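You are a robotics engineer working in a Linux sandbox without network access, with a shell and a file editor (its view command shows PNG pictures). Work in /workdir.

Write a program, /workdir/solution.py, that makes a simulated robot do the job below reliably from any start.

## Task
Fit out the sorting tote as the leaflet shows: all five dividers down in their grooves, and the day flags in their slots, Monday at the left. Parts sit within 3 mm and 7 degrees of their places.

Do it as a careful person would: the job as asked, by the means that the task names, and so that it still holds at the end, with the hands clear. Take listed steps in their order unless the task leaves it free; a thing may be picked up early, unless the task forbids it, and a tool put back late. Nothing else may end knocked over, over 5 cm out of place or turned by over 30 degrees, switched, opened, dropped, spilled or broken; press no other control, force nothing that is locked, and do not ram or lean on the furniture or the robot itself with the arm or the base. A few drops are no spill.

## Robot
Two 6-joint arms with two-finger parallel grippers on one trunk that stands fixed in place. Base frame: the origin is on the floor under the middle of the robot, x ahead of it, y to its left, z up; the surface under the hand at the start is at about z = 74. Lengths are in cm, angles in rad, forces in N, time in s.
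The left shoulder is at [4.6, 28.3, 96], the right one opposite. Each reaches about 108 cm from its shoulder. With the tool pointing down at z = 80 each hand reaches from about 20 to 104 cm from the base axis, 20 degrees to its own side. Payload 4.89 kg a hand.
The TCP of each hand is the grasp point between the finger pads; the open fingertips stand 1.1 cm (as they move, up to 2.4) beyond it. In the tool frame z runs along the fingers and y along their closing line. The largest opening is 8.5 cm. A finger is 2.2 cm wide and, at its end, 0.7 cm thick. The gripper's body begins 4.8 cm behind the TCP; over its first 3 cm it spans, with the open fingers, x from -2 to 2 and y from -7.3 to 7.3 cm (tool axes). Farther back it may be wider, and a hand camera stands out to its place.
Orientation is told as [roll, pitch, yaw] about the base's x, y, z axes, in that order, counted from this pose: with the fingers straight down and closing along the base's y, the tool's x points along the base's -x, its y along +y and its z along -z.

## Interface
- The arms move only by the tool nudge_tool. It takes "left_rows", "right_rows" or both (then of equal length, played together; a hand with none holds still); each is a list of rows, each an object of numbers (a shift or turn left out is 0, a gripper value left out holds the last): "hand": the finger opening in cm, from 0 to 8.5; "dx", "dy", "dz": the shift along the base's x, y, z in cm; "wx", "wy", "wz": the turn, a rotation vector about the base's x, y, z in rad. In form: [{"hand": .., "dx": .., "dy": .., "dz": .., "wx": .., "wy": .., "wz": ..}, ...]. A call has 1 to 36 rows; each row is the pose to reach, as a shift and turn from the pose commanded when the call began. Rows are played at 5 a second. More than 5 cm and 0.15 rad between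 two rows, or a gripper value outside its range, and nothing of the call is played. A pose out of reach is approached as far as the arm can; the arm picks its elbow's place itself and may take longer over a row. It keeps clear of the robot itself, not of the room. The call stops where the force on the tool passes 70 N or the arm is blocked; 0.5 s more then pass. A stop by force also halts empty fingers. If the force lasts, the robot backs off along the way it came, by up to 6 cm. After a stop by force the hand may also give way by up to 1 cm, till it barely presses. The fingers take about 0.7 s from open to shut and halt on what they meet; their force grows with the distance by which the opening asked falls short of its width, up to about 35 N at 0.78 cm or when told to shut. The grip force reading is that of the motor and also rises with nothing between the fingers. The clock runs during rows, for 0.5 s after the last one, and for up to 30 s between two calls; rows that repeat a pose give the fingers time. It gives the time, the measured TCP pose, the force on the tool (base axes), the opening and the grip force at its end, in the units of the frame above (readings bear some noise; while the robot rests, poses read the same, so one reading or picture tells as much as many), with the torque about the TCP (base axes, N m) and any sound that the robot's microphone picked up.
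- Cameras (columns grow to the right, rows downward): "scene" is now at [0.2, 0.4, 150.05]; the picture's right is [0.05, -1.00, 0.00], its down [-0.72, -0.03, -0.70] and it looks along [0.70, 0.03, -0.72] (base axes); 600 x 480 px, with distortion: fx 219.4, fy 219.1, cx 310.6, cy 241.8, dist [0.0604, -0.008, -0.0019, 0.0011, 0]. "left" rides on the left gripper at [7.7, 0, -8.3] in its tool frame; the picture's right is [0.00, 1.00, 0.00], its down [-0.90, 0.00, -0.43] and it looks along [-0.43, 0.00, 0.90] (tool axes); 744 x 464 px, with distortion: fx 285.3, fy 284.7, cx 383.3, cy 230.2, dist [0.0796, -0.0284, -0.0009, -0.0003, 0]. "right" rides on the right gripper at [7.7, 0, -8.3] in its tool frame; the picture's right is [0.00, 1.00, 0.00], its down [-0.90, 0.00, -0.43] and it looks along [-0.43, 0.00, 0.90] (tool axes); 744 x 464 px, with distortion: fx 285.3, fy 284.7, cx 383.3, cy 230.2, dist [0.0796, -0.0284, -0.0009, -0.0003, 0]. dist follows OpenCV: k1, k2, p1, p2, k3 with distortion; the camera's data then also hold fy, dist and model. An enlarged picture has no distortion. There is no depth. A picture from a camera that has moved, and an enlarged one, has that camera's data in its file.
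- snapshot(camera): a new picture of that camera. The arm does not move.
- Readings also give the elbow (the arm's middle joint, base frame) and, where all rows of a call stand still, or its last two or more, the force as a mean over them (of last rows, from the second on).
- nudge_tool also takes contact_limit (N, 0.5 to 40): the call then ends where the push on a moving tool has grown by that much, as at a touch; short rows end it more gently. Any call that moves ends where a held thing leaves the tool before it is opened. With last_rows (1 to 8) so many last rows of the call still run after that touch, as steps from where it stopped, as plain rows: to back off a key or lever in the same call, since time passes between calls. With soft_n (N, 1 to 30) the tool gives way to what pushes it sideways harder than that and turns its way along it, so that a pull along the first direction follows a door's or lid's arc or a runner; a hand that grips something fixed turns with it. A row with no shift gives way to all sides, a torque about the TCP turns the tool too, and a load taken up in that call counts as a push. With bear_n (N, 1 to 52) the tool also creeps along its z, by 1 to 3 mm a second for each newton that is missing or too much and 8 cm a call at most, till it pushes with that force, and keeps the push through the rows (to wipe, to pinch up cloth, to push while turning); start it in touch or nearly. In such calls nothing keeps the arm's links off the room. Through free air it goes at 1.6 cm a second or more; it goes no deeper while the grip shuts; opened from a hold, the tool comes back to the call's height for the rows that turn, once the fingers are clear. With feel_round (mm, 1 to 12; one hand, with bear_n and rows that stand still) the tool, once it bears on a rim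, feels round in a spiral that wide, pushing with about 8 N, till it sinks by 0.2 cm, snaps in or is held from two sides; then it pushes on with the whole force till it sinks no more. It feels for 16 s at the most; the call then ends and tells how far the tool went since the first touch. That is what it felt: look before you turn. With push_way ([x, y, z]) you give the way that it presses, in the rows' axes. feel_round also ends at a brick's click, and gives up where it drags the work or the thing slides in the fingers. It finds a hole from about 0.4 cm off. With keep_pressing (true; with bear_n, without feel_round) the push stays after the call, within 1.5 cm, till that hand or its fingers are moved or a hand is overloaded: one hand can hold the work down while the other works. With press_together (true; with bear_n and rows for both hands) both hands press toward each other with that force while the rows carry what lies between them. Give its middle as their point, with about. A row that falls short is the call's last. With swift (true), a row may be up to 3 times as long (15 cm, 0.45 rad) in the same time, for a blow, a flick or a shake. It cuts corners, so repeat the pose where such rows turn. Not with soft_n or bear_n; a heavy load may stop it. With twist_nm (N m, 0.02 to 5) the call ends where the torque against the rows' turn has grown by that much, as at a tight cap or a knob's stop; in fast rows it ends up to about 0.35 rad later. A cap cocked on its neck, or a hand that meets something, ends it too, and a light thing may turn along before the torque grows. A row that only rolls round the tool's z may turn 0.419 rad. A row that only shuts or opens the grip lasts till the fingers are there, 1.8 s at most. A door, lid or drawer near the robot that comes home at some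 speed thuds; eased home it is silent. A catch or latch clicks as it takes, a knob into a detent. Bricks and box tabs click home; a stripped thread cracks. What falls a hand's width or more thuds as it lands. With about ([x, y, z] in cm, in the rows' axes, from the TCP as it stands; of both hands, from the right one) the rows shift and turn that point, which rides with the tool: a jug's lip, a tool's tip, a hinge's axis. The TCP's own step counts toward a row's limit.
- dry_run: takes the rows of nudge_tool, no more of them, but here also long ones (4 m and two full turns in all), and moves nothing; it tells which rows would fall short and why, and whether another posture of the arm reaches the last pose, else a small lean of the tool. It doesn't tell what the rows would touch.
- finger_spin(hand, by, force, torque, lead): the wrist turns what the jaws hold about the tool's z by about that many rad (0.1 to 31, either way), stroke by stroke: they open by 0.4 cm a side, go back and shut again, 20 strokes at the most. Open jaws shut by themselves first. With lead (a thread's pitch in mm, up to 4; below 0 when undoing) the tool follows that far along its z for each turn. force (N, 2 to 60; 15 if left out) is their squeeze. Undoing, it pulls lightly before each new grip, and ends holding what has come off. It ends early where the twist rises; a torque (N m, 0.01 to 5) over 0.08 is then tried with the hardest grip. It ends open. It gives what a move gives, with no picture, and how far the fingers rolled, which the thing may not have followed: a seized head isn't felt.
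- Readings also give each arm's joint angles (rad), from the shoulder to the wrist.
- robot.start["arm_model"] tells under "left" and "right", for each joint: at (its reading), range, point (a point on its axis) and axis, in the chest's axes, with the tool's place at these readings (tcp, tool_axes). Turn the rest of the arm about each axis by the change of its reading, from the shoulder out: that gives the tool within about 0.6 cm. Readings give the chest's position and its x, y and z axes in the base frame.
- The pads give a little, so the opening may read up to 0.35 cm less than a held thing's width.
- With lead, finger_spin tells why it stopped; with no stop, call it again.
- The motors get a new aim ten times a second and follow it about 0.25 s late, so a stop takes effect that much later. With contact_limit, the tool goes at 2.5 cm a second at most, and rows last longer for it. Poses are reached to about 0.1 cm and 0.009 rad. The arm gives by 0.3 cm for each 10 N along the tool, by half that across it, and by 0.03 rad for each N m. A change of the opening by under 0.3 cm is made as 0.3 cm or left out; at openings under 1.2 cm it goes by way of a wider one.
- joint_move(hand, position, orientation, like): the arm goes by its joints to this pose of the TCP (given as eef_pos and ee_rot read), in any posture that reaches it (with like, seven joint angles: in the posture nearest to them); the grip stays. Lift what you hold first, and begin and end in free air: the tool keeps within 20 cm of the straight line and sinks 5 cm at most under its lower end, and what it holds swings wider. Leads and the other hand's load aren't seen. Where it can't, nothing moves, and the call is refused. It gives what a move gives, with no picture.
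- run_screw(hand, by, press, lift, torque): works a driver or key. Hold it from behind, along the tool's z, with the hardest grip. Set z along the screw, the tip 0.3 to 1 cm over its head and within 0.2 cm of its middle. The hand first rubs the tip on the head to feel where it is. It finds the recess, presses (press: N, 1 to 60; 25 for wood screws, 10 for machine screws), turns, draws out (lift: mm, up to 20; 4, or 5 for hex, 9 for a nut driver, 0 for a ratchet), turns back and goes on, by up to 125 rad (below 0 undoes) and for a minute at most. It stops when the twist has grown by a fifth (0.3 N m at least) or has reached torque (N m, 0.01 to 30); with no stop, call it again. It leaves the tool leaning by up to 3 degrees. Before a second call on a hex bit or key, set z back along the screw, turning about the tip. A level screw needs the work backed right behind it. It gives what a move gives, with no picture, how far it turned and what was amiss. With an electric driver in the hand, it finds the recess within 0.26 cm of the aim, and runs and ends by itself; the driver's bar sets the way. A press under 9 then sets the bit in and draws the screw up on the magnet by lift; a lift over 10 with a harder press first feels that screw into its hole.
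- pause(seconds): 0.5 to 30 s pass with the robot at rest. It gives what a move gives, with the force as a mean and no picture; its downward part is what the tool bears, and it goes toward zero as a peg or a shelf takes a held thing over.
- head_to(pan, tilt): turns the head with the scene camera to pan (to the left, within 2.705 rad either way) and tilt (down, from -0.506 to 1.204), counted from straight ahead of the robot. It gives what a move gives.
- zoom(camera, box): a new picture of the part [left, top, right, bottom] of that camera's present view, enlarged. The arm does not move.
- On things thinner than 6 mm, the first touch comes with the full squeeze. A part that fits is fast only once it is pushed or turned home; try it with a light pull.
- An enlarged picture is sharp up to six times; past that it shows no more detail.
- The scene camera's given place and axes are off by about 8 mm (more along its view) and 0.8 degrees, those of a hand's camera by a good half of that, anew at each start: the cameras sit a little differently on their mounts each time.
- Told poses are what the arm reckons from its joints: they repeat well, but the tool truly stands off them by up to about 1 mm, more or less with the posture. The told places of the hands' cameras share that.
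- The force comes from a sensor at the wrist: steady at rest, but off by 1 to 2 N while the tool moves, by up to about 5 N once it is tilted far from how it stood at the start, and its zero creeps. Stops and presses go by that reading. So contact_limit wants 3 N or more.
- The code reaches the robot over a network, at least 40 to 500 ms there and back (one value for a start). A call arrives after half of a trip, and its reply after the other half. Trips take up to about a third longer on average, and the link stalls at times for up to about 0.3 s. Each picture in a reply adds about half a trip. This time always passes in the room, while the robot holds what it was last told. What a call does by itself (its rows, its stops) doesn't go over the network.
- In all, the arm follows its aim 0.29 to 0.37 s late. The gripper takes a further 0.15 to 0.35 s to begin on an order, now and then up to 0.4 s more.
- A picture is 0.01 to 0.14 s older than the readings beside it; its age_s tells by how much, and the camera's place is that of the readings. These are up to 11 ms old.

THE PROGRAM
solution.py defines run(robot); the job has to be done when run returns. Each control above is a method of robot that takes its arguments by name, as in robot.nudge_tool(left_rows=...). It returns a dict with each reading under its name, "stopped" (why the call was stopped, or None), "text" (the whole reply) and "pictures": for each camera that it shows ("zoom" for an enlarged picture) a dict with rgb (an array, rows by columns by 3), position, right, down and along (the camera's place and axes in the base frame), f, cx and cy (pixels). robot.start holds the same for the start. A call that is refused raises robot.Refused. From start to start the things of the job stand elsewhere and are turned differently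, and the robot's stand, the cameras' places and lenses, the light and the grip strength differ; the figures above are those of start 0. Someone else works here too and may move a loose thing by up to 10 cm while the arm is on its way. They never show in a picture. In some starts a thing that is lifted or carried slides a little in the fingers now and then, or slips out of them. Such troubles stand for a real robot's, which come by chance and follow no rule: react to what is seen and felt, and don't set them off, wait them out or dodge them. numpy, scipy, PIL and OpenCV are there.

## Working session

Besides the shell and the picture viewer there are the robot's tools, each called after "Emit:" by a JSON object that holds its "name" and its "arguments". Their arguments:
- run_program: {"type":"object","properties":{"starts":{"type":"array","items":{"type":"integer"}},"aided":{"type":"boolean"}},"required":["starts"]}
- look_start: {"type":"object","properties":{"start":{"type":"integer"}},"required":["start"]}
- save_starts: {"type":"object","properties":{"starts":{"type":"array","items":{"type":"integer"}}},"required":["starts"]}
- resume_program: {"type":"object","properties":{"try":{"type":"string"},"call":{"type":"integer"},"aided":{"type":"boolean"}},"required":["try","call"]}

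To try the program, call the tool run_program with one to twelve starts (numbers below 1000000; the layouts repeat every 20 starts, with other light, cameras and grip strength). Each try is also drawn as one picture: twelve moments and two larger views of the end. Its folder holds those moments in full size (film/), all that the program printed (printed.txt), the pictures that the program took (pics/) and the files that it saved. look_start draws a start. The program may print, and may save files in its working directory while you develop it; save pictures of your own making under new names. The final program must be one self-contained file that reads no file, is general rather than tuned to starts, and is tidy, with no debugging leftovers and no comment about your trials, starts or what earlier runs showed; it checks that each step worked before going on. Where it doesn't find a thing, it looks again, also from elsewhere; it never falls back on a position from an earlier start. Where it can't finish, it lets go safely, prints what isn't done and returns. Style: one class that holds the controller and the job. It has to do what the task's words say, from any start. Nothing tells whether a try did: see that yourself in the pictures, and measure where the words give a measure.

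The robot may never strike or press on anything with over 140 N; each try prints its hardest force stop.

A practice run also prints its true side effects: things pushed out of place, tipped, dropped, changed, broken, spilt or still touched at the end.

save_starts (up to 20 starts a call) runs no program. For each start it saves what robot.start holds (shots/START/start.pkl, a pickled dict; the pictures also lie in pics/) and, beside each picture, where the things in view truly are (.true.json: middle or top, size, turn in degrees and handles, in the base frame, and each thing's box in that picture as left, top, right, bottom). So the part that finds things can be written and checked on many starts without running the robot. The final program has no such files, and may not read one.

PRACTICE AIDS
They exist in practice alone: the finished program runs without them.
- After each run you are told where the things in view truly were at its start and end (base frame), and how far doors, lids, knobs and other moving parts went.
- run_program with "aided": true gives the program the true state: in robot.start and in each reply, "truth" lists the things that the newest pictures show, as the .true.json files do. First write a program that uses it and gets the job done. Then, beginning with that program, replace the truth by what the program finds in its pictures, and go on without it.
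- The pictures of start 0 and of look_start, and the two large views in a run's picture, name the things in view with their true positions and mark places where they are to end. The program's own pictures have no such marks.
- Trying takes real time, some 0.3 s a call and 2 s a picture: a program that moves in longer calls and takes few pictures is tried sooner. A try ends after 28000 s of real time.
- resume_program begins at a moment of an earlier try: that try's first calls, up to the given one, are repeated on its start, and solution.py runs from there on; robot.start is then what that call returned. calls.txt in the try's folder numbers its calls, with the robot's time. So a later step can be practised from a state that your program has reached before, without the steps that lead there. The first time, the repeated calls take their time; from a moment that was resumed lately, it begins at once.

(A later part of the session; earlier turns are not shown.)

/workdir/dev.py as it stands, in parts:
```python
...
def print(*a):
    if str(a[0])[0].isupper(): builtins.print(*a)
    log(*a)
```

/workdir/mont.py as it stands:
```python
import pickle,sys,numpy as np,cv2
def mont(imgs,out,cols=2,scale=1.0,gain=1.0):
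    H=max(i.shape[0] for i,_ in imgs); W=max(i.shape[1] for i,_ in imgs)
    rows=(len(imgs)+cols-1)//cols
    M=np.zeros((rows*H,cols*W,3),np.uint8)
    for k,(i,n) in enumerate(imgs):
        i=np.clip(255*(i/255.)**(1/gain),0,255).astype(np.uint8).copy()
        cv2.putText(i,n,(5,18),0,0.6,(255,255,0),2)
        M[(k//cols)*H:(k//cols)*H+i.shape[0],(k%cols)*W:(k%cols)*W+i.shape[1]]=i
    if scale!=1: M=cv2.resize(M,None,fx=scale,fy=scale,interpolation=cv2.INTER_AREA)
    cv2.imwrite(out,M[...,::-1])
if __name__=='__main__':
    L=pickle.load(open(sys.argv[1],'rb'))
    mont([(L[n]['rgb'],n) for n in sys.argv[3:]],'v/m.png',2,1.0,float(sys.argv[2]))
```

Emit:
{"name": "run_program", "arguments": {"starts": [230,231,232,233,234,235,236,237,238,239,240,241]}}

```text
start 230: the program ran to its end; ended at 699 s after 311 calls; force stops 0; side effects: none; picture: runs/024_start230/film.png
truly, at the start (base frame, cm): sorting tote middle [66.7, -6.8, 76.5], turned -90.0 degrees; long divider middle [70.1, 33.4, 77.8], turned 1.0 degrees; short divider middle [70.2, 29.4, 77.8], turned 1.0 degrees; short divider middle [70.2, 25.4, 77.8], turned 1.0 degrees; short divider middle [70.3, 21.4, 77.8], turned 1.0 degrees; short divider middle [70.3, 17.4, 77.8], turned 1.0 degrees; red day flag middle [72.2, -31.1, 77.0], turned -82.0 degrees; orange day flag middle [64.8, -35.3, 77.0], turned -82.0 degrees; yellow day flag middle [73.1, -37.2, 77.0], turned -82.0 degrees; green day flag middle [65.6, -41.4, 77.0], turned -82.0 degrees; purple day flag middle [63.9, -29.1, 77.0], turned -82.0 degrees; divider stand middle [70.2, 25.4, 75.2], turned -89.0 degrees; return label middle [55.9, -59.5, 81.5], turned -90.0 degrees; flag stand middle [68.7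, -34.7, 75.1], turned -82.0 degrees; label feeder middle [59.9, -59.5, 77.7], turned -90.0 degrees; leaflet middle [86.6, -5.7, 88.2], turned -91.0 degrees
truly, at the end (base frame, cm): sorting tote middle [66.0, -6.5, 76.5], turned -90.0 degrees; long divider middle [65.1, -6.5, 77.4], turned -90.0 degrees; short divider middle [65.2, 2.8, 77.4], turned 0.0 degrees; short divider middle [65.1, -3.4, 77.4], turned 0.0 degrees; short divider middle [65.1, -15.8, 77.4], turned 0.0 degrees; short divider middle [65.1, -9.6, 77.4], turned 0.0 degrees; red day flag middle [73.2, 5.8, 79.7], turned -90.0 degrees; orange day flag middle [73.2, -0.3, 79.7], turned -91.0 degrees; yellow day flag middle [73.2, -6.5, 79.7], turned -90.0 degrees; green day flag middle [73.1, -12.7, 79.7], turned -90.0 degrees; purple day flag middle [73.1, -18.9, 79.7], turned -90.0 degrees; return label middle [55.9, -59.5, 81.5], turned -90.0 degrees; folded orange t-shirt middle [43.3, 52.7, 77.0], turned -89.0 degrees; folded orange t-shirt middle [43.9, 53.3, 75.0], turned -91.0 degrees; charger box middle [43.3, -59.5, 75.0], turned -94.0 degrees; label feeder middle [59.9, -59.5, 77.7], turned -90.0 degrees
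The tote is fitted out.

start 231: the program ran to its end; ended at 669 s after 336 calls; force stops 0; side effects: none; picture: runs/024_start231/film.png
truly, at the start (base frame, cm): sorting tote middle [70.5, 4.0, 76.5], turned -81.0 degrees; long divider middle [75.8, 43.0, 77.8], turned -8.0 degrees; short divider middle [75.2, 39.0, 77.8], turned -8.0 degrees; short divider middle [74.7, 35.0, 77.8], turned -8.0 degrees; short divider middle [74.2, 31.1, 77.8], turned -8.0 degrees; short divider middle [73.6, 27.1, 77.8], turned -8.0 degrees; red day flag middle [72.4, -21.5, 77.0], turned -97.0 degrees; orange day flag middle [64.1, -23.5, 77.0], turned -97.0 degrees; yellow day flag middle [71.6, -27.7, 77.0], turned -97.0 degrees; green day flag middle [63.3, -29.7, 77.0], turned -97.0 degrees; purple day flag middle [64.9, -17.4, 77.0], turned -97.0 degrees; flag stand middle [68.0, -24.1, 75.1], turned -97.0 degrees; divider stand middle [74.7, 35.0, 75.2], turned -98.0 degrees; return label middle [60.9, -49.5, 81.5], turned -90.0 degrees; label feeder middle [64.9, -49.5, 77.7], turned -90.0 degrees; leaflet middle [91.7, 3.0, 88.2], turned -90.0 degrees
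truly, at the end (base frame, cm): sorting tote middle [69.6, 4.1, 76.5], turned -81.0 degrees; long divider middle [68.9, 4.0, 77.4], turned -81.0 degrees; short divider middle [67.4, 13.2, 77.4], turned 9.0 degrees; short divider middle [68.3, 7.0, 77.4], turned 9.0 degrees; short divider middle [69.3, 0.9, 77.4], turned 9.0 degrees; short divider middle [70.4, -5.2, 77.4], turned 9.0 degrees; red day flag middle [74.8, 17.5, 79.7], turned -81.0 degrees; orange day flag middle [75.7, 11.4, 79.7], turned -80.0 degrees; yellow day flag middle [76.7, 5.2, 79.7], turned -81.0 degrees; green day flag middle [77.8, -0.9, 79.7], turned -81.0 degrees; purple day flag middle [78.7, -6.9, 79.7], turned -80.0 degrees; return label middle [60.9, -49.5, 81.5], turned -90.0 degrees; charger box middle [48.3, -49.5, 75.0], turned -94.0 degrees; earphone box middle [38.3, -49.5, 74.9], turned -87.0 degrees; folded orange t-shirt middle [48.4, 62.7, 77.0], turned -89.0 degrees; label feeder middle [64.9, -49.5, 77.7], turned -90.0 degrees
The tote is fitted out.

start 232: the program ran to its end; ended at 669 s after 311 calls; force stops 0; side effects: none; picture: runs/024_start232/film.png
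truly, at the start (base frame, cm): sorting tote middle [57.9, 3.3, 76.5], turned -84.0 degrees; long divider middle [65.0, 43.7, 77.8], turned -4.0 degrees; short divider middle [64.8, 39.7, 77.8], turned -4.0 degrees; short divider middle [64.5, 35.7, 77.8], turned -4.0 degrees; short divider middle [64.2, 31.7, 77.8], turned -4.0 degrees; short divider middle [63.9, 27.7, 77.8], turned -4.0 degrees; red day flag middle [63.0, -22.8, 77.0], turned -89.0 degrees; orange day flag middle [55.0, -26.1, 77.0], turned -89.0 degrees; yellow day flag middle [63.1, -29.0, 77.0], turned -89.0 degrees; green day flag middle [55.2, -32.3, 77.0], turned -89.0 degrees; purple day flag middle [54.9, -19.9, 77.0], turned -89.0 degrees; divider stand middle [64.5, 35.7, 75.2], turned -94.0 degrees; flag stand middle [59.0, -26.0, 75.1], turned -89.0 degrees; return label middle [50.9, -49.5, 81.5], turned -90.0 degrees; label feeder middle [54.9, -49.5, 77.7], turned -90.0 degrees; leaflet middle [78.4, -6.7, 88.2], turned -92.0 degrees
truly, at the end (base frame, cm): sorting tote middle [57.2, 3.4, 76.5], turned -84.0 degrees; long divider middle [56.4, 3.3, 77.4], turned -84.0 degrees; short divider middle [55.4, 12.6, 77.4], turned 6.0 degrees; short divider middle [56.0, 6.4, 77.4], turned 6.0 degrees; short divider middle [57.4, -5.9, 77.4], turned 6.0 degrees; short divider middle [56.7, 0.2, 77.4], turned 6.0 degrees; red day flag middle [63.1, 16.5, 79.7], turned -84.0 degrees; orange day flag middle [63.7, 10.3, 79.7], turned -84.0 degrees; yellow day flag middle [64.4, 4.2, 79.7], turned -84.0 degrees; green day flag middle [65.0, -2.0, 79.7], turned -84.0 degrees; purple day flag middle [65.7, -8.1, 79.7], turned -84.0 degrees; return label middle [50.9, -49.5, 81.5],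 turned -90.0 degrees; label feeder middle [54.9, -49.5, 77.7], turned -90.0 degrees; charger box middle [38.3, -49.5, 75.0], turned -94.0 degrees; folded orange t-shirt middle [38.4, 62.7, 77.0], turned -89.0 degrees; divider stand middle [64.5, 35.7, 75.2], turned -94.0 degrees
The tote is fitted out.

start 233: the program ran to its end; ended at 715 s after 320 calls; force stops 0; side effects: none; picture: runs/024_start233/film.png
truly, at the start (base frame, cm): sorting tote middle [62.1, -2.0, 76.5], turned -90.0 degrees; long divider middle [70.9, 35.5, 77.8], turned -16.0 degrees; short divider middle [69.8, 31.7, 77.8], turned -16.0 degrees; short divider middle [68.7, 27.8, 77.8], turned -16.0 degrees; short divider middle [67.6, 24.0, 77.8], turned -16.0 degrees; short divider middle [66.5, 20.1, 77.8], turned -16.0 degrees; red day flag middle [68.7, -29.4, 77.0], turned -114.0 degrees; orange day flag middle [60.1, -29.0, 77.0], turned -114.0 degrees; yellow day flag middle [66.2, -35.1, 77.0], turned -114.0 degrees; green day flag middle [57.6, -34.7, 77.0], turned -114.0 degrees; purple day flag middle [62.6, -23.4, 77.0], turned -114.0 degrees; flag stand middle [63.8, -30.6, 75.1], turned -114.0 degrees; divider stand middle [68.7, 27.8, 75.2], turned -106.0 degrees; return label middle [55.9, -54.5, 81.5], turned -90.0 degrees; label feeder middle [59.9, -54.5, 77.7], turned -90.0 degrees; leaflet middle [83.3, -5.8, 88.2], turned -88.0 degrees
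truly, at the end (base frame, cm): sorting tote middle [61.4, -1.8, 76.5], turned -90.0 degrees; long divider middle [60.6, -1.8, 77.4], turned -90.0 degrees; short divider middle [60.7, 7.5, 77.4], turned -1.0 degrees; short divider middle [60.5, -11.1, 77.4], turned 0.0 degrees; short divider middle [60.6, -4.9, 77.4], turned 0.0 degrees; short divider middle [60.7, 1.3, 77.4], turned -1.0 degrees; red day flag middle [68.8, 10.5, 79.7], turned -90.0 degrees; orange day flag middle [68.7, 4.3, 79.7], turned -90.0 degrees; yellow day flag middle [68.7, -1.8, 79.7], turned -90.0 degrees; green day flag middle [68.6, -8.0, 79.7], turned -90.0 degrees; purple day flag middle [68.6, -14.2, 79.7], turned -91.0 degrees; return label middle [55.9, -54.5, 81.5], turned -90.0 degrees; folded orange t-shirt middle [43.4, 57.7, 77.0], turned -89.0 degrees; label feeder middle [59.9, -54.5, 77.7], turned -90.0 degrees; charger box middle [43.3, -54.5, 75.0], turned -94.0 degrees; folded orange t-shirt middle [43.9, 58.2, 75.0], turned -91.0 degrees
The tote is fitted out.

start 234: the program ran to its end; ended at 667 s after 316 calls; force stops 0; side effects: none; picture: runs/024_start234/film.png
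truly, at the start (base frame, cm): sorting tote middle [62.3, -12.1, 76.5], turned -92.0 degrees; long divider middle [63.9, 24.3, 77.8], turned 2.0 degrees; short divider middle [64.1, 20.3, 77.8], turned 2.0 degrees; short divider middle [64.2, 16.3, 77.8], turned 2.0 degrees; short divider middle [64.3, 12.3, 77.8], turned 2.0 degrees; short divider middle [64.4, 8.3, 77.8], turned 2.0 degrees; red day flag middle [62.1, -35.8, 77.0], turned -71.0 degrees; orange day flag middle [55.5, -41.4, 77.0], turned -71.0 degrees; yellow day flag middle [64.1, -41.7, 77.0], turned -71.0 degrees; green day flag middle [57.6, -47.2, 77.0], turned -71.0 degrees; purple day flag middle [53.5, -35.5, 77.0], turned -71.0 degrees; divider stand middle [64.2, 16.3, 75.2], turned -88.0 degrees; return label middle [50.9, -64.5, 81.5], turned -90.0 degrees; flag stand middle [59.3, -40.1, 75.1], turned -71.0 degrees; label feeder middle [54.9, -64.5, 77.7], turned -90.0 degrees; leaflet middle [81.7, -12.0, 88.2], turned -90.0 degrees
truly, at the end (base frame, cm): sorting tote middle [61.6, -11.8, 76.5], turned -92.0 degrees; long divider middle [60.8, -11.8, 77.4], turned -92.0 degrees; short divider middle [60.7, -14.8, 77.4], turned -2.0 degrees; short divider middle [61.1, -2.5, 77.4], turned -2.0 degrees; short divider middle [60.5, -21.1, 77.4], turned -1.0 degrees; short divider middle [60.9, -8.7, 77.4], turned -2.0 degrees; red day flag middle [69.1, 0.4, 79.7], turned -91.0 degrees; orange day flag middle [69.0, -5.8, 79.7], turned -91.0 degrees; yellow day flag middle [68.8, -12.0, 79.7], turned -91.0 degrees; green day flag middle [68.6, -18.1, 79.7], turned -92.0 degrees; purple day flag middle [68.4, -24.3, 79.7], turned -92.0 degrees; folded orange t-shirt middle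 [38.3, 47.7, 77.0], turned -89.0 degrees; return label middle [50.9, -64.5, 81.5], turned -90.0 degrees; folded orange t-shirt middle [38.9, 48.3, 75.0], turned -91.0 degrees; flag stand middle [59.3, -40.1, 75.1], turned -71.0 degrees; label feeder middle [54.9, -64.5, 77.7], turned -90.0 degrees
The tote is fitted out.

start 235: the program ran to its end; ended at 672 s after 311 calls; force stops 0; side effects: none; picture: runs/024_start235/film.png
truly, at the start (base frame, cm): sorting tote middle [66.7, -12.3, 76.5], turned -92.0 degrees; long divider middle [68.9, 27.5, 77.8], turned 5.0 degrees; short divider middle [69.2, 23.5, 77.8], turned 5.0 degrees; short divider middle [69.6, 19.5, 77.8], turned 5.0 degrees; short divider middle [70.0, 15.5, 77.8], turned 5.0 degrees; short divider middle [70.3, 11.6, 77.8], turned 5.0 degrees; red day flag middle [63.1, -37.5, 77.0], turned -80.0 degrees; orange day flag middle [55.7, -41.9, 77.0], turned -80.0 degrees; yellow day flag middle [64.1, -43.6, 77.0], turned -80.0 degrees; green day flag middle [56.7, -48.0, 77.0], turned -80.0 degrees; purple day flag middle [54.7, -35.8, 77.0], turned -80.0 degrees; flag stand middle [59.7, -41.2, 75.1], turned -80.0 degrees; return label middle [55.9, -64.5, 81.5], turned -90.0 degrees; divider stand middle [69.6, 19.5, 75.2], turned -85.0 degrees; label feeder middle [59.9, -64.5, 77.7], turned -90.0 degrees; leaflet middle [86.7, -12.0, 88.2], turned -90.0 degrees
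truly, at the end (base frame, cm): sorting tote middle [66.1, -12.0, 76.5], turned -92.0 degrees; long divider middle [65.2, -12.0, 77.4], turned -92.0 degrees; short divider middle [65.6, -2.7, 77.4], turned -2.0 degrees; short divider middle [65.3, -8.9, 77.4], turned -2.0 degrees; short divider middle [65.2, -15.1, 77.4], turned -2.0 degrees; short divider middle [64.9, -21.3, 77.4], turned -2.0 degrees; red day flag middle [73.7, 0.1, 79.7], turned -92.0 degrees; orange day flag middle [73.5, -6.0, 79.7], turned -92.0 degrees; yellow day flag middle [73.3, -12.2, 79.7], turned -92.0 degrees; green day flag middle [73.1, -18.5, 79.7], turned -92.0 degrees; purple day flag middle [72.9, -24.7, 79.7], turned -92.0 degrees; folded orange t-shirt middle [43.3, 47.7, 77.0], turned -89.0 degrees; folded orange t-shirt middle [43.9, 48.3, 75.0], turned -91.0 degrees; return label middle [55.9, -64.5, 81.5], turned -90.0 degrees; flag stand middle [59.6, -41.2, 75.1], turned -81.0 degrees; label feeder middle [59.9, -64.5, 77.7], turned -90.0 degrees
The tote is fitted out.

start 236: the program ran to its end; ended at 744 s after 313 calls; force stops 0; side effects: none; picture: runs/024_start236/film.png
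truly, at the start (base frame, cm): sorting tote middle [63.7, 1.7, 76.5], turned -100.0 degrees; long divider middle [72.2, 38.8, 77.8], turned 9.0 degrees; short divider middle [72.9, 34.9, 77.8], turned 9.0 degrees; short divider middle [73.5, 30.9, 77.8], turned 9.0 degrees; short divider middle [74.1, 27.0, 77.8], turned 9.0 degrees; short divider middle [74.7, 23.0, 77.8], turned 9.0 degrees; red day flag middle [71.5, -24.0, 77.0], turned -70.0 degrees; orange day flag middle [65.0, -29.6, 77.0], turned -70.0 degrees; yellow day flag middle [73.6, -29.8, 77.0], turned -70.0 degrees; green day flag middle [67.1, -35.4, 77.0], turned -70.0 degrees; purple day flag middle [62.9, -23.7, 77.0], turned -70.0 degrees; divider stand middle [73.5, 30.9, 75.2], turned -81.0 degrees; flag stand middle [68.8, -28.2, 75.1], turned -70.0 degrees; return label middle [55.9, -54.5, 81.5], turned -90.0 degrees; label feeder middle [59.9, -54.5, 77.7], turned -90.0 degrees; leaflet middle [86.1, -5.2, 88.2], turned -90.0 degrees
truly, at the end (base frame, cm): sorting tote middle [63.2, 2.0, 76.5], turned -100.0 degrees; long divider middle [62.4, 2.1, 77.4], turned -100.0 degrees; short divider middle [64.0, 11.3, 77.4], turned -10.0 degrees; short divider middle [62.9, 5.2, 77.4], turned -10.0 degrees; short divider middle [61.8, -1.0, 77.4], turned -10.0 degrees; short divider middle [60.7, -7.0, 77.4], turned -10.0 degrees; red day flag middle [72.5, 12.8, 79.7], turned -100.0 degrees; orange day flag middle [71.4, 6.8, 79.7], turned -100.0 degrees; yellow day flag middle [70.3, 0.7, 79.7], turned -100.0 degrees; green day flag middle [69.1, -5.4, 79.7], turned -100.0 degrees; purple day flag middle [68.0, -11.5, 79.7], turned -100.0 degrees; return label middle [55.9, -54.5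, 81.5], turned -90.0 degrees; folded orange t-shirt middle [43.4, 57.7, 77.0], turned -89.0 degrees; label feeder middle [59.9, -54.5, 77.7], turned -90.0 degrees; charger box middle [43.3, -54.5, 75.0], turned -94.0 degrees; folded orange t-shirt middle [43.9, 58.2, 75.0], turned -91.0 degrees
The tote is fitted out.

start 237: the program ran to its end; ended at 633 s after 318 calls; force stops 0; side effects: none; picture: runs/024_start237/film.png
truly, at the start (base frame, cm): sorting tote middle [60.6, -6.0, 76.5], turned -97.0 degrees; long divider middle [67.8, 34.1, 77.8], turned 4.0 degrees; short divider middle [68.1, 30.1, 77.8], turned 4.0 degrees; short divider middle [68.3, 26.1, 77.8], turned 4.0 degrees; short divider middle [68.6, 22.1, 77.8], turned 4.0 degrees; short divider middle [68.8, 18.1, 77.8], turned 4.0 degrees; red day flag middle [66.8, -33.3, 77.0], turned -96.0 degrees; orange day flag middle [58.5, -35.5, 77.0], turned -96.0 degrees; yellow day flag middle [66.1, -39.4, 77.0], turned -96.0 degrees; green day flag middle [57.8, -41.7, 77.0], turned -96.0 degrees; purple day flag middle [59.1, -29.3, 77.0], turned -96.0 degrees; flag stand middle [62.4, -35.9, 75.1], turned -96.0 degrees; divider stand middle [68.3, 26.1, 75.2], turned -86.0 degrees; leaflet middle [80.3, -11.3, 88.2], turned -91.0 degrees; return label middle [50.9, -59.5, 81.5], turned -90.0 degrees; label feeder middle [54.9, -59.5, 77.7], turned -90.0 degrees
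truly, at the end (base frame, cm): sorting tote middle [59.8, -5.7, 76.5], turned -96.0 degrees; long divider middle [59.0, -5.6, 77.4], turned -96.0 degrees; short divider middle [60.0, 3.7, 77.4], turned -7.0 degrees; short divider middle [59.3, -2.5, 77.4], turned -7.0 degrees; short divider middle [58.7, -8.7, 77.4], turned -6.0 degrees; short divider middle [58.0, -14.8, 77.4], turned -6.0 degrees; red day flag middle [68.4, 5.8, 79.7], turned -96.0 degrees; orange day flag middle [67.7, -0.3, 79.7], turned -96.0 degrees; yellow day flag middle [67.0, -6.5, 79.7], turned -97.0 degrees; green day flag middle [66.3, -12.6, 79.7], turned -96.0 degrees; purple day flag middle [65.6, -18.8, 79.7], turned -96.0 degrees; return label middle [50.9, -59.5, 81.5], turned -90.0 degrees; folded orange t-shirt middle [38.3, 52.7, 77.0], turned -89.0 degrees; label feeder middle [54.9, -59.5, 77.7], turned -90.0 degrees; folded orange t-shirt middle [38.9, 53.3, 75.0], turned -91.0 degrees; charger box middle [38.3, -59.5, 75.0], turned -94.0 degrees
The tote is fitted out.

start 238: the program ran to its end; ended at 595 s after 311 calls; force stops 0; side effects: none; picture: runs/024_start238/film.png
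truly, at the start (base frame, cm): sorting tote middle [65.3, -4.2, 76.5], turned -95.0 degrees; long divider middle [69.3, 34.0, 77.8], turned 0.0 degrees; short divider middle [69.3, 30.0, 77.8], turned 0.0 degrees; short divider middle [69.3, 26.0, 77.8], turned 0.0 degrees; short divider middle [69.3, 22.0, 77.8], turned 0.0 degrees; short divider middle [69.3, 18.0, 77.8], turned 0.0 degrees; red day flag middle [69.0, -29.3, 77.0], turned -95.0 degrees; orange day flag middle [60.8, -31.7, 77.0], turned -95.0 degrees; yellow day flag middle [68.5, -35.4, 77.0], turned -95.0 degrees; green day flag middle [60.3, -37.8, 77.0], turned -95.0 degrees; purple day flag middle [61.3, -25.5, 77.0], turned -95.0 degrees; divider stand middle [69.3, 26.0, 75.2], turned -90.0 degrees; flag stand middle [64.8, -32.0, 75.1], turned -95.0 degrees; leaflet middle [86.3, -9.3, 88.2], turned -89.0 degrees; return label middle [55.9, -59.5, 81.5], turned -90.0 degrees; label feeder middle [59.9, -59.5, 77.7], turned -90.0 degrees
truly, at the end (base frame, cm): sorting tote middle [64.4, -4.0, 76.5], turned -95.0 degrees; long divider middle [63.6, -3.9, 77.4], turned -95.0 degrees; short divider middle [64.4, 5.4, 77.4], turned -5.0 degrees; short divider middle [63.8, -0.8, 77.4], turned -5.0 degrees; short divider middle [63.3, -7.0, 77.4], turned -5.0 degrees; short divider middle [62.8, -13.2, 77.4], turned -5.0 degrees; red day flag middle [72.7, 7.8, 79.7], turned -95.0 degrees; orange day flag middle [72.1, 1.6, 79.7], turned -95.0 degrees; yellow day flag middle [71.6, -4.6, 79.7], turned -95.0 degrees; green day flag middle [71.1, -10.8, 79.7], turned -95.0 degrees; purple day flag middle [70.5, -16.9, 79.7], turned -95.0 degrees; return label middle [55.9, -59.5, 81.5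], turned -90.0 degrees; folded orange t-shirt middle [43.4, 52.7, 77.0], turned -89.0 degrees; folded orange t-shirt middle [43.9, 53.2, 75.0], turned -91.0 degrees; label feeder middle [59.9, -59.5, 77.7], turned -90.0 degrees; charger box middle [43.3, -59.5, 75.0], turned -94.0 degrees
The tote is fitted out.

start 239: the program ran to its end; ended at 1958 s after 1061 calls; force stops 0; side effects: none; picture: runs/024_start239/film.png
truly, at the start (base frame, cm): sorting tote middle [67.2, 9.8, 76.5], turned -89.0 degrees; long divider middle [70.5, 46.4, 77.8], turned -9.0 degrees; short divider middle [69.9, 42.5, 77.8], turned -9.0 degrees; short divider middle [69.3, 38.5, 77.8], turned -9.0 degrees; short divider middle [68.7, 34.6, 77.8], turned -9.0 degrees; short divider middle [68.0, 30.6, 77.8], turned -9.0 degrees; red day flag middle [66.7, -17.3, 77.0], turned -96.0 degrees; orange day flag middle [58.4, -19.5, 77.0], turned -96.0 degrees; yellow day flag middle [66.0, -23.5, 77.0], turned -96.0 degrees; green day flag middle [57.7, -25.7, 77.0], turned -96.0 degrees; purple day flag middle [59.1, -13.4, 77.0], turned -96.0 degrees; flag stand middle [62.4, -20.0, 75.1], turned -96.0 degrees; return label middle [55.9, -44.5, 81.5], turned -90.0 degrees; divider stand middle [69.3, 38.5, 75.2], turned -99.0 degrees; label feeder middle [59.9, -44.5, 77.7], turned -90.0 degrees; charger box middle [43.3, -44.5, 75.0], turned -94.0 degrees
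truly, at the end (base frame, cm): sorting tote middle [66.1, 5.5, 76.5], turned -92.0 degrees; long divider middle [65.3, 5.5, 77.4], turned -92.0 degrees; short divider middle [65.6, 14.8, 77.4], turned -2.0 degrees; short divider middle [65.4, 8.6, 77.4], turned -2.0 degrees; short divider middle [65.2, 2.4, 77.4], turned -2.0 degrees; short divider middle [65.0, -3.8, 77.4], turned -2.0 degrees; red day flag middle [69.1, -1.6, 76.3], turned -96.0 degrees; orange day flag middle [58.4, -19.5, 77.0], turned -96.0 degrees; yellow day flag middle [66.0, -23.5, 77.0], turned -96.0 degrees; green day flag middle [57.7, -25.7, 77.0], turned -96.0 degrees; purple day flag middle [59.1, -13.4, 77.0], turned -96.0 degrees; return label middle [55.9, -44.5, 81.5], turned -90.0 degrees; label feeder middle [59.9, -44.5, 77.7], turned -90.0 degrees; charger box middle [43.3, -44.5, 75.0], turned -94.0 degrees; brown mailer left inner wall middle [42.3, -57.5, 74.1], turned to 0.0 degrees (shut 90.0, open 0.0); earphone box middle [33.3, -44.5, 74.9], turned -87.0 degrees
truly, parts that move: brown mailer left inner wall turns from 90 (shut) to 0 (open) degrees: 0 at the start, 0 to 0 on the way, 0 at the end; brown mailer left lid wing turns from 90 (shut) to 0 (open) degrees: 0 at the start, 0 to 0 on the way, 0 at the end
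Not done: red flag, orange flag, yellow flag, green flag, purple flag

start 240: the program ran to its end; ended at 613 s after 316 calls; force stops 0; side effects: none; picture: runs/024_start240/film.png
truly, at the start (base frame, cm): sorting tote middle [70.7, -1.7, 76.5], turned -91.0 degrees; long divider middle [73.9, 37.3, 77.8], turned -11.0 degrees; short divider middle [73.1, 33.4, 77.8], turned -11.0 degrees; short divider middle [72.4, 29.5, 77.8], turned -11.0 degrees; short divider middle [71.6, 25.5, 77.8], turned -11.0 degrees; short divider middle [70.8, 21.6, 77.8], turned -11.0 degrees; red day flag middle [70.3, -29.2, 77.0], turned -93.0 degrees; orange day flag middle [62.2, -31.9, 77.0], turned -93.0 degrees; yellow day flag middle [70.0, -35.4, 77.0], turned -93.0 degrees; green day flag middle [61.8, -38.0, 77.0], turned -93.0 degrees; purple day flag middle [62.5, -25.7, 77.0], turned -93.0 degrees; flag stand middle [66.2, -32.1, 75.1], turned -93.0 degrees; divider stand middle [72.4, 29.5, 75.2], turned -101.0 degrees; return label middle [60.9, -54.5, 81.5], turned -90.0 degrees; label feeder middle [64.9, -54.5, 77.7], turned -90.0 degrees; leaflet middle [90.1, -3.0, 88.2], turned -92.0 degrees
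truly, at the end (base frame, cm): sorting tote middle [69.9, -1.5, 76.5], turned -91.0 degrees; long divider middle [69.1, -1.5, 77.4], turned -91.0 degrees; short divider middle [69.3, 7.8, 77.4], turned -1.0 degrees; short divider middle [69.2, 1.6, 77.4], turned -1.0 degrees; short divider middle [69.1, -4.6, 77.4], turned -1.0 degrees; short divider middle [69.0, -10.7, 77.4], turned -1.0 degrees; red day flag middle [77.4, 10.8, 79.7], turned -91.0 degrees; orange day flag middle [77.2, 4.6, 79.7], turned -91.0 degrees; yellow day flag middle [77.2, -1.6, 79.7], turned -91.0 degrees; green day flag middle [77.1, -7.8, 79.7], turned -91.0 degrees; purple day flag middle [76.9, -14.0, 79.7], turned -91.0 degrees; return label middle [60.9, -54.5, 81.5], turned -90.0 degrees; folded orange t-shirt middle [48.4, 57.7, 77.0], turned -89.0 degrees; charger box middle [48.3, -54.5, 75.0], turned -94.0 degrees; folded orange t-shirt middle [48.9, 58.2, 75.0], turned -91.0 degrees; earphone box middle [38.3, -54.5, 74.9], turned -87.0 degrees
The tote is fitted out.

start 241: the program ran to its end; ended at 646 s after 313 calls; force stops 0; side effects: none; picture: runs/024_start241/film.png
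truly, at the start (base frame, cm): sorting tote middle [64.9, 5.1, 76.5], turned -95.0 degrees; long divider middle [77.6, 44.0, 77.8], turned 1.0 degrees; short divider middle [77.7, 40.0, 77.8], turned 1.0 degrees; short divider middle [77.7, 36.0, 77.8], turned 1.0 degrees; short divider middle [77.8, 32.0, 77.8], turned 1.0 degrees; short divider middle [77.8, 28.0, 77.8], turned 1.0 degrees; red day flag middle [61.8, -19.9, 77.0], turned -91.0 degrees; orange day flag middle [53.8, -22.8, 77.0], turned -91.0 degrees; yellow day flag middle [61.7, -26.1, 77.0], turned -91.0 degrees; green day flag middle [53.6, -29.0, 77.0], turned -91.0 degrees; purple day flag middle [53.9, -16.6, 77.0], turned -91.0 degrees; divider stand middle [77.7, 36.0, 75.2], turned -89.0 degrees; flag stand middle [57.8, -22.9, 75.1], turned -91.0 degrees; leaflet middle [85.0, 3.4, 88.2], turned -91.0 degrees; return label middle [55.9, -49.5, 81.5], turned -90.0 degrees
truly, at the end (base frame, cm): sorting tote middle [64.1, 5.3, 76.5], turned -95.0 degrees; long divider middle [63.3, 5.4, 77.4], turned -95.0 degrees; short divider middle [64.2, 14.7, 77.4], turned -5.0 degrees; short divider middle [63.6, 8.5, 77.4], turned -5.0 degrees; short divider middle [62.5, -3.9, 77.4], turned -5.0 degrees; short divider middle [63.0, 2.3, 77.4], turned -5.0 degrees; red day flag middle [72.4, 17.0, 79.7], turned -95.0 degrees; orange day flag middle [71.8, 10.8, 79.7], turned -95.0 degrees; yellow day flag middle [71.3, 4.7, 79.7], turned -95.0 degrees; green day flag middle [70.8, -1.5, 79.7], turned -95.0 degrees; purple day flag middle [70.2, -7.6, 79.7], turned -95.0 degrees; return label middle [55.9, -49.5, 81.5], turned -90.0 degrees; charger box middle [43.3, -49.5, 75.0], turned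 -94.0 degrees; label feeder middle [59.9, -49.5, 77.7], turned -90.0 degrees; folded orange t-shirt middle [43.4, 62.7, 77.0], turned -89.0 degrees; earphone box middle [33.3, -49.5, 74.9], turned -87.0 degrees
The tote is fitted out.
```

```bash
cd /workdir; cmp solution.py clean_024.py && echo same; awk '{c=substr($4,1,1); printf "%s", (c=="n"?".":c)}' runs/024_start239/calls.txt | fold -w 100 | head -6; ls runs/024_start239/film; ls runs/024_start239/pics/*.png | wc -l
```

```text
same
..z.s.s.s.s.s.z.s.s.s.s.s..s.s.s........szz..............s.s.s........szz..............s.s.s........
szz..............s.s.s........szz..............s.s.s........szz...............s.s.s...............z.
s.s.s.s.z.z.z.z.z.z.s.s.s.s.s.s.s.z.s.s.s.s.z.z.z.z.z.z.s.s.s.s.z.z.z.z.z.z.s.s.s.s.z.s.s.s.s.zz.s.s
.s.s.z.z.z.z.z.z.s.s.s.s.s.s.s.z.s.s.s.s.z.z.z.z.z.z.s.s.s.s.z.z.z.z.z.z.s.s.s.s.z.s.s.s.s.zz.s.s.s.
s.z.z.z.z.z.z.s.s.s.s.s.s.s.z.s.s.s.s.z.z.z.z.z.z.s.s.s.s.z.z.z.z.z.z.s.s.s.s.z.s.s.s.s.zz.s.s.s.s.z
.z.z.z.z.z.s.s.s.s.s.s.s.z.s.s.s.s.z.z.z.z.z.z.s.s.s.s.z.z.z.z.z.z.s.s.s.s.z.s.s.s.s.zz.s.s.s.s.z.z.
00_0s.png
01_62s.png
02_123s.png
03_196s.png
04_311s.png
05_481s.png
06_674s.png
07_890s.png
08_1099s.png
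09_1355s.png
10_1675s.png
11_1958s.png
484
```

View /workdir/runs/024_start239/film.png

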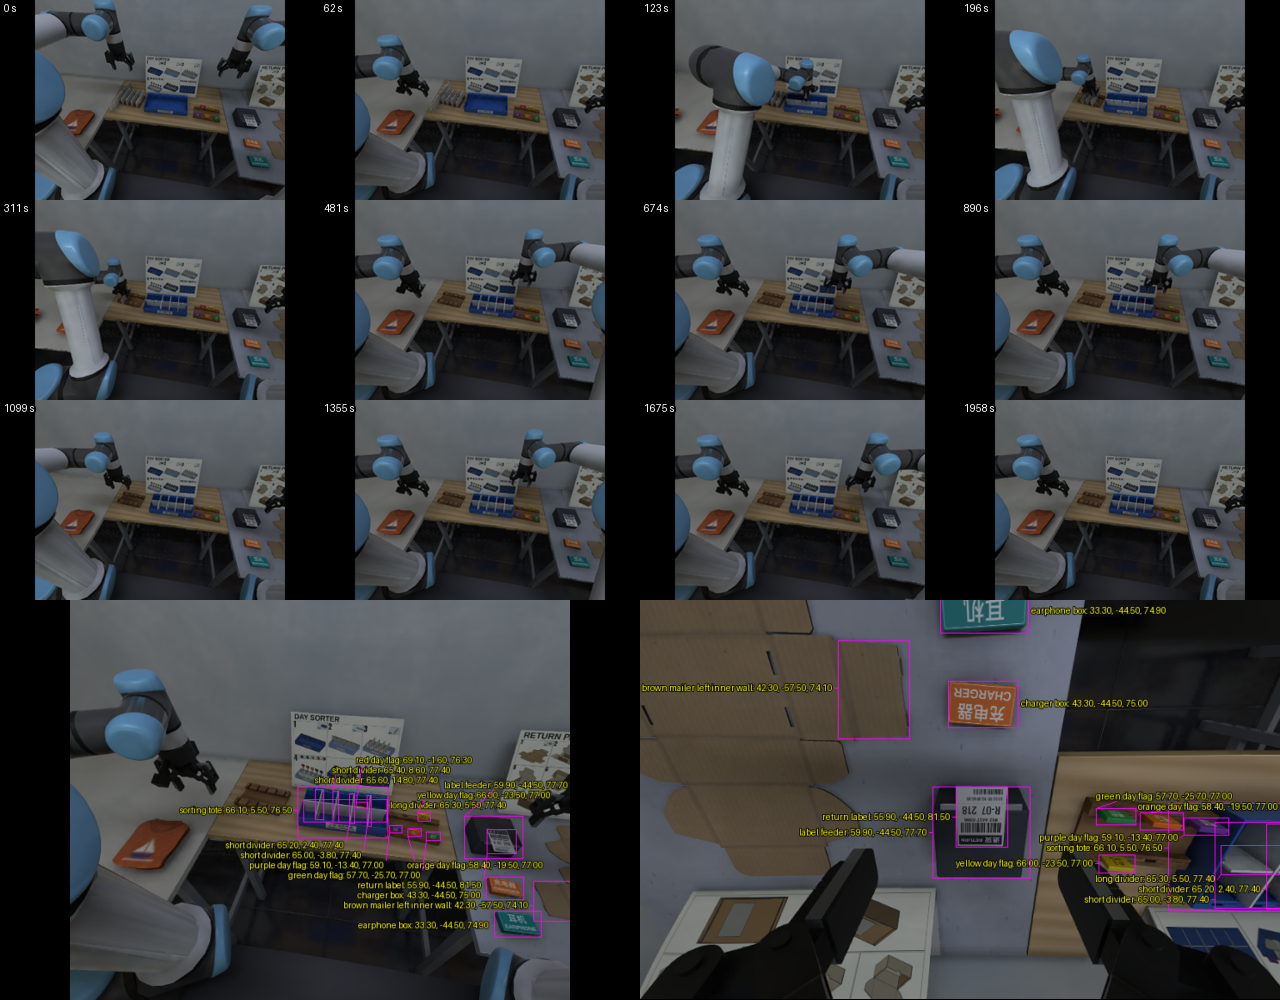

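```bash
cd /workdir && sed -n 176,202p runs/024_start239/calls.txt | tr '\n' ';'; echo; python3 - <<'E'
import glob,cv2,numpy as np,os
from mont import mont
fs=sorted(glob.glob('runs/024_start239/pics/*.png'))
print([os.path.basename(f)[:-4] for f in fs[:75]])
z=[f for f in fs if 'zoom' in f]
sel=[z[i] for i in (0,1,2,4,6,8,10,12,13)]
mont([(cv2.imread(f)[...,::-1].copy(),os.path.basename(f)) for f in sel],'v/m.jpg',3,.7,1.6)
E
```

```text
176 350.9 s nudge_tool;177 354.6 s nudge_tool;178 358.4 s nudge_tool;179 358.5 s snapshot;180 360.4 s nudge_tool;181 360.6 s snapshot;182 366.6 s nudge_tool;183 366.7 s snapshot;184 369.6 s nudge_tool;185 372.0 s nudge_tool;186 373.3 s nudge_tool;187 375.4 s nudge_tool;188 376.5 s nudge_tool;189 379.5 s nudge_tool;190 383.8 s nudge_tool;191 384.9 s nudge_tool;192 386.1 s nudge_tool;193 394.0 s nudge_tool;194 397.2 s nudge_tool;195 398.6 s nudge_tool;196 400.1 s nudge_tool;197 401.2 s nudge_tool;198 406.3 s nudge_tool;199 406.5 s zoom;200 411.6 s nudge_tool;201 411.7 s snapshot;202 413.9 s nudge_tool;
['000_left', '000_right', '000_scene', '004_zoom', '007_right', '009_right', '012_right', '014_right', '017_right', '020_zoom', '022_left', '025_left', '027_left', '030_left', '032_left', '036_left', '038_left', '041_left', '053_left', '054_zoom', '055_zoom', '074_left', '077_left', '079_left', '090_left', '091_zoom', '092_zoom', '1001_right', '1003_right', '1005_right', '1007_zoom', '1009_zoom', '1012_zoom', '1014_zoom', '1016_zoom', '1018_zoom', '1020_right', '1022_right', '1024_right', '1026_right', '1028_zoom', '1030_left', '1032_left', '1034_left', '1036_left', '1038_zoom', '1039_zoom', '1041_right', '1043_right', '1045_right', '1047_right', '1049_zoom', '1051_zoom', '1053_zoom', '1055_zoom', '1057_zoom', '1059_zoom', '1061_right', '1063_right',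 '1065_right', '1068_right', '1070_right', '1072_right', '1074_right', '1076_zoom', '1078_right', '1080_right', '1082_right', '1084_right', '1086_zoom', '1088_right', '1090_right', '1092_right', '1094_right', '1096_zoom']
```

View /workdir/v/m.jpg

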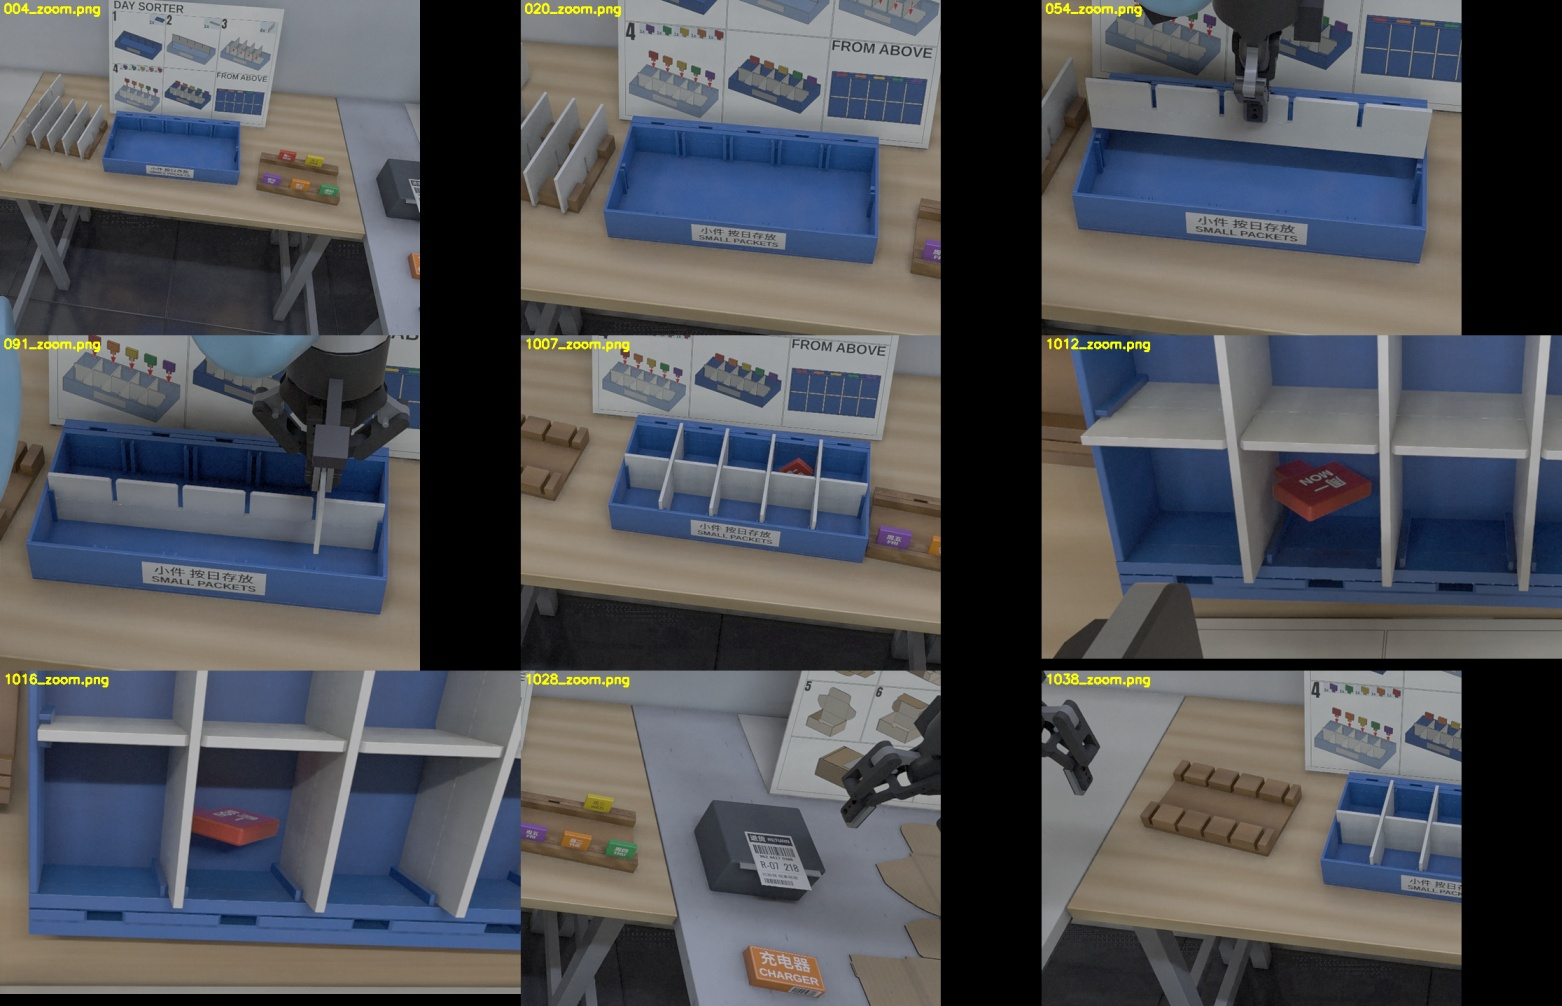

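```bash
cd /workdir && cmp solution.py clean_024.py && echo same && wc -l solution.py && ls runs | tail -20 && cat build.sh
```

```text
same
1185 solution.py
022_start5
022_start7
022_start8
022_start9
023_start15
023_start16
023_start2
023_start4
024_start230
024_start231
024_start232
024_start233
024_start234
024_start235
024_start236
024_start237
024_start238
024_start239
024_start240
024_start241
#!/bin/bash
cd /workdir
if [ "$1" = dev ]; then cat head.py fitting.py search.py loose.py ctl.py dev.py $2 > solution.py; else cat head.py fitting.py search.py loose.py ctl.py > solution.py; fi
python3 -m py_compile solution.py && wc -l solution.py
```

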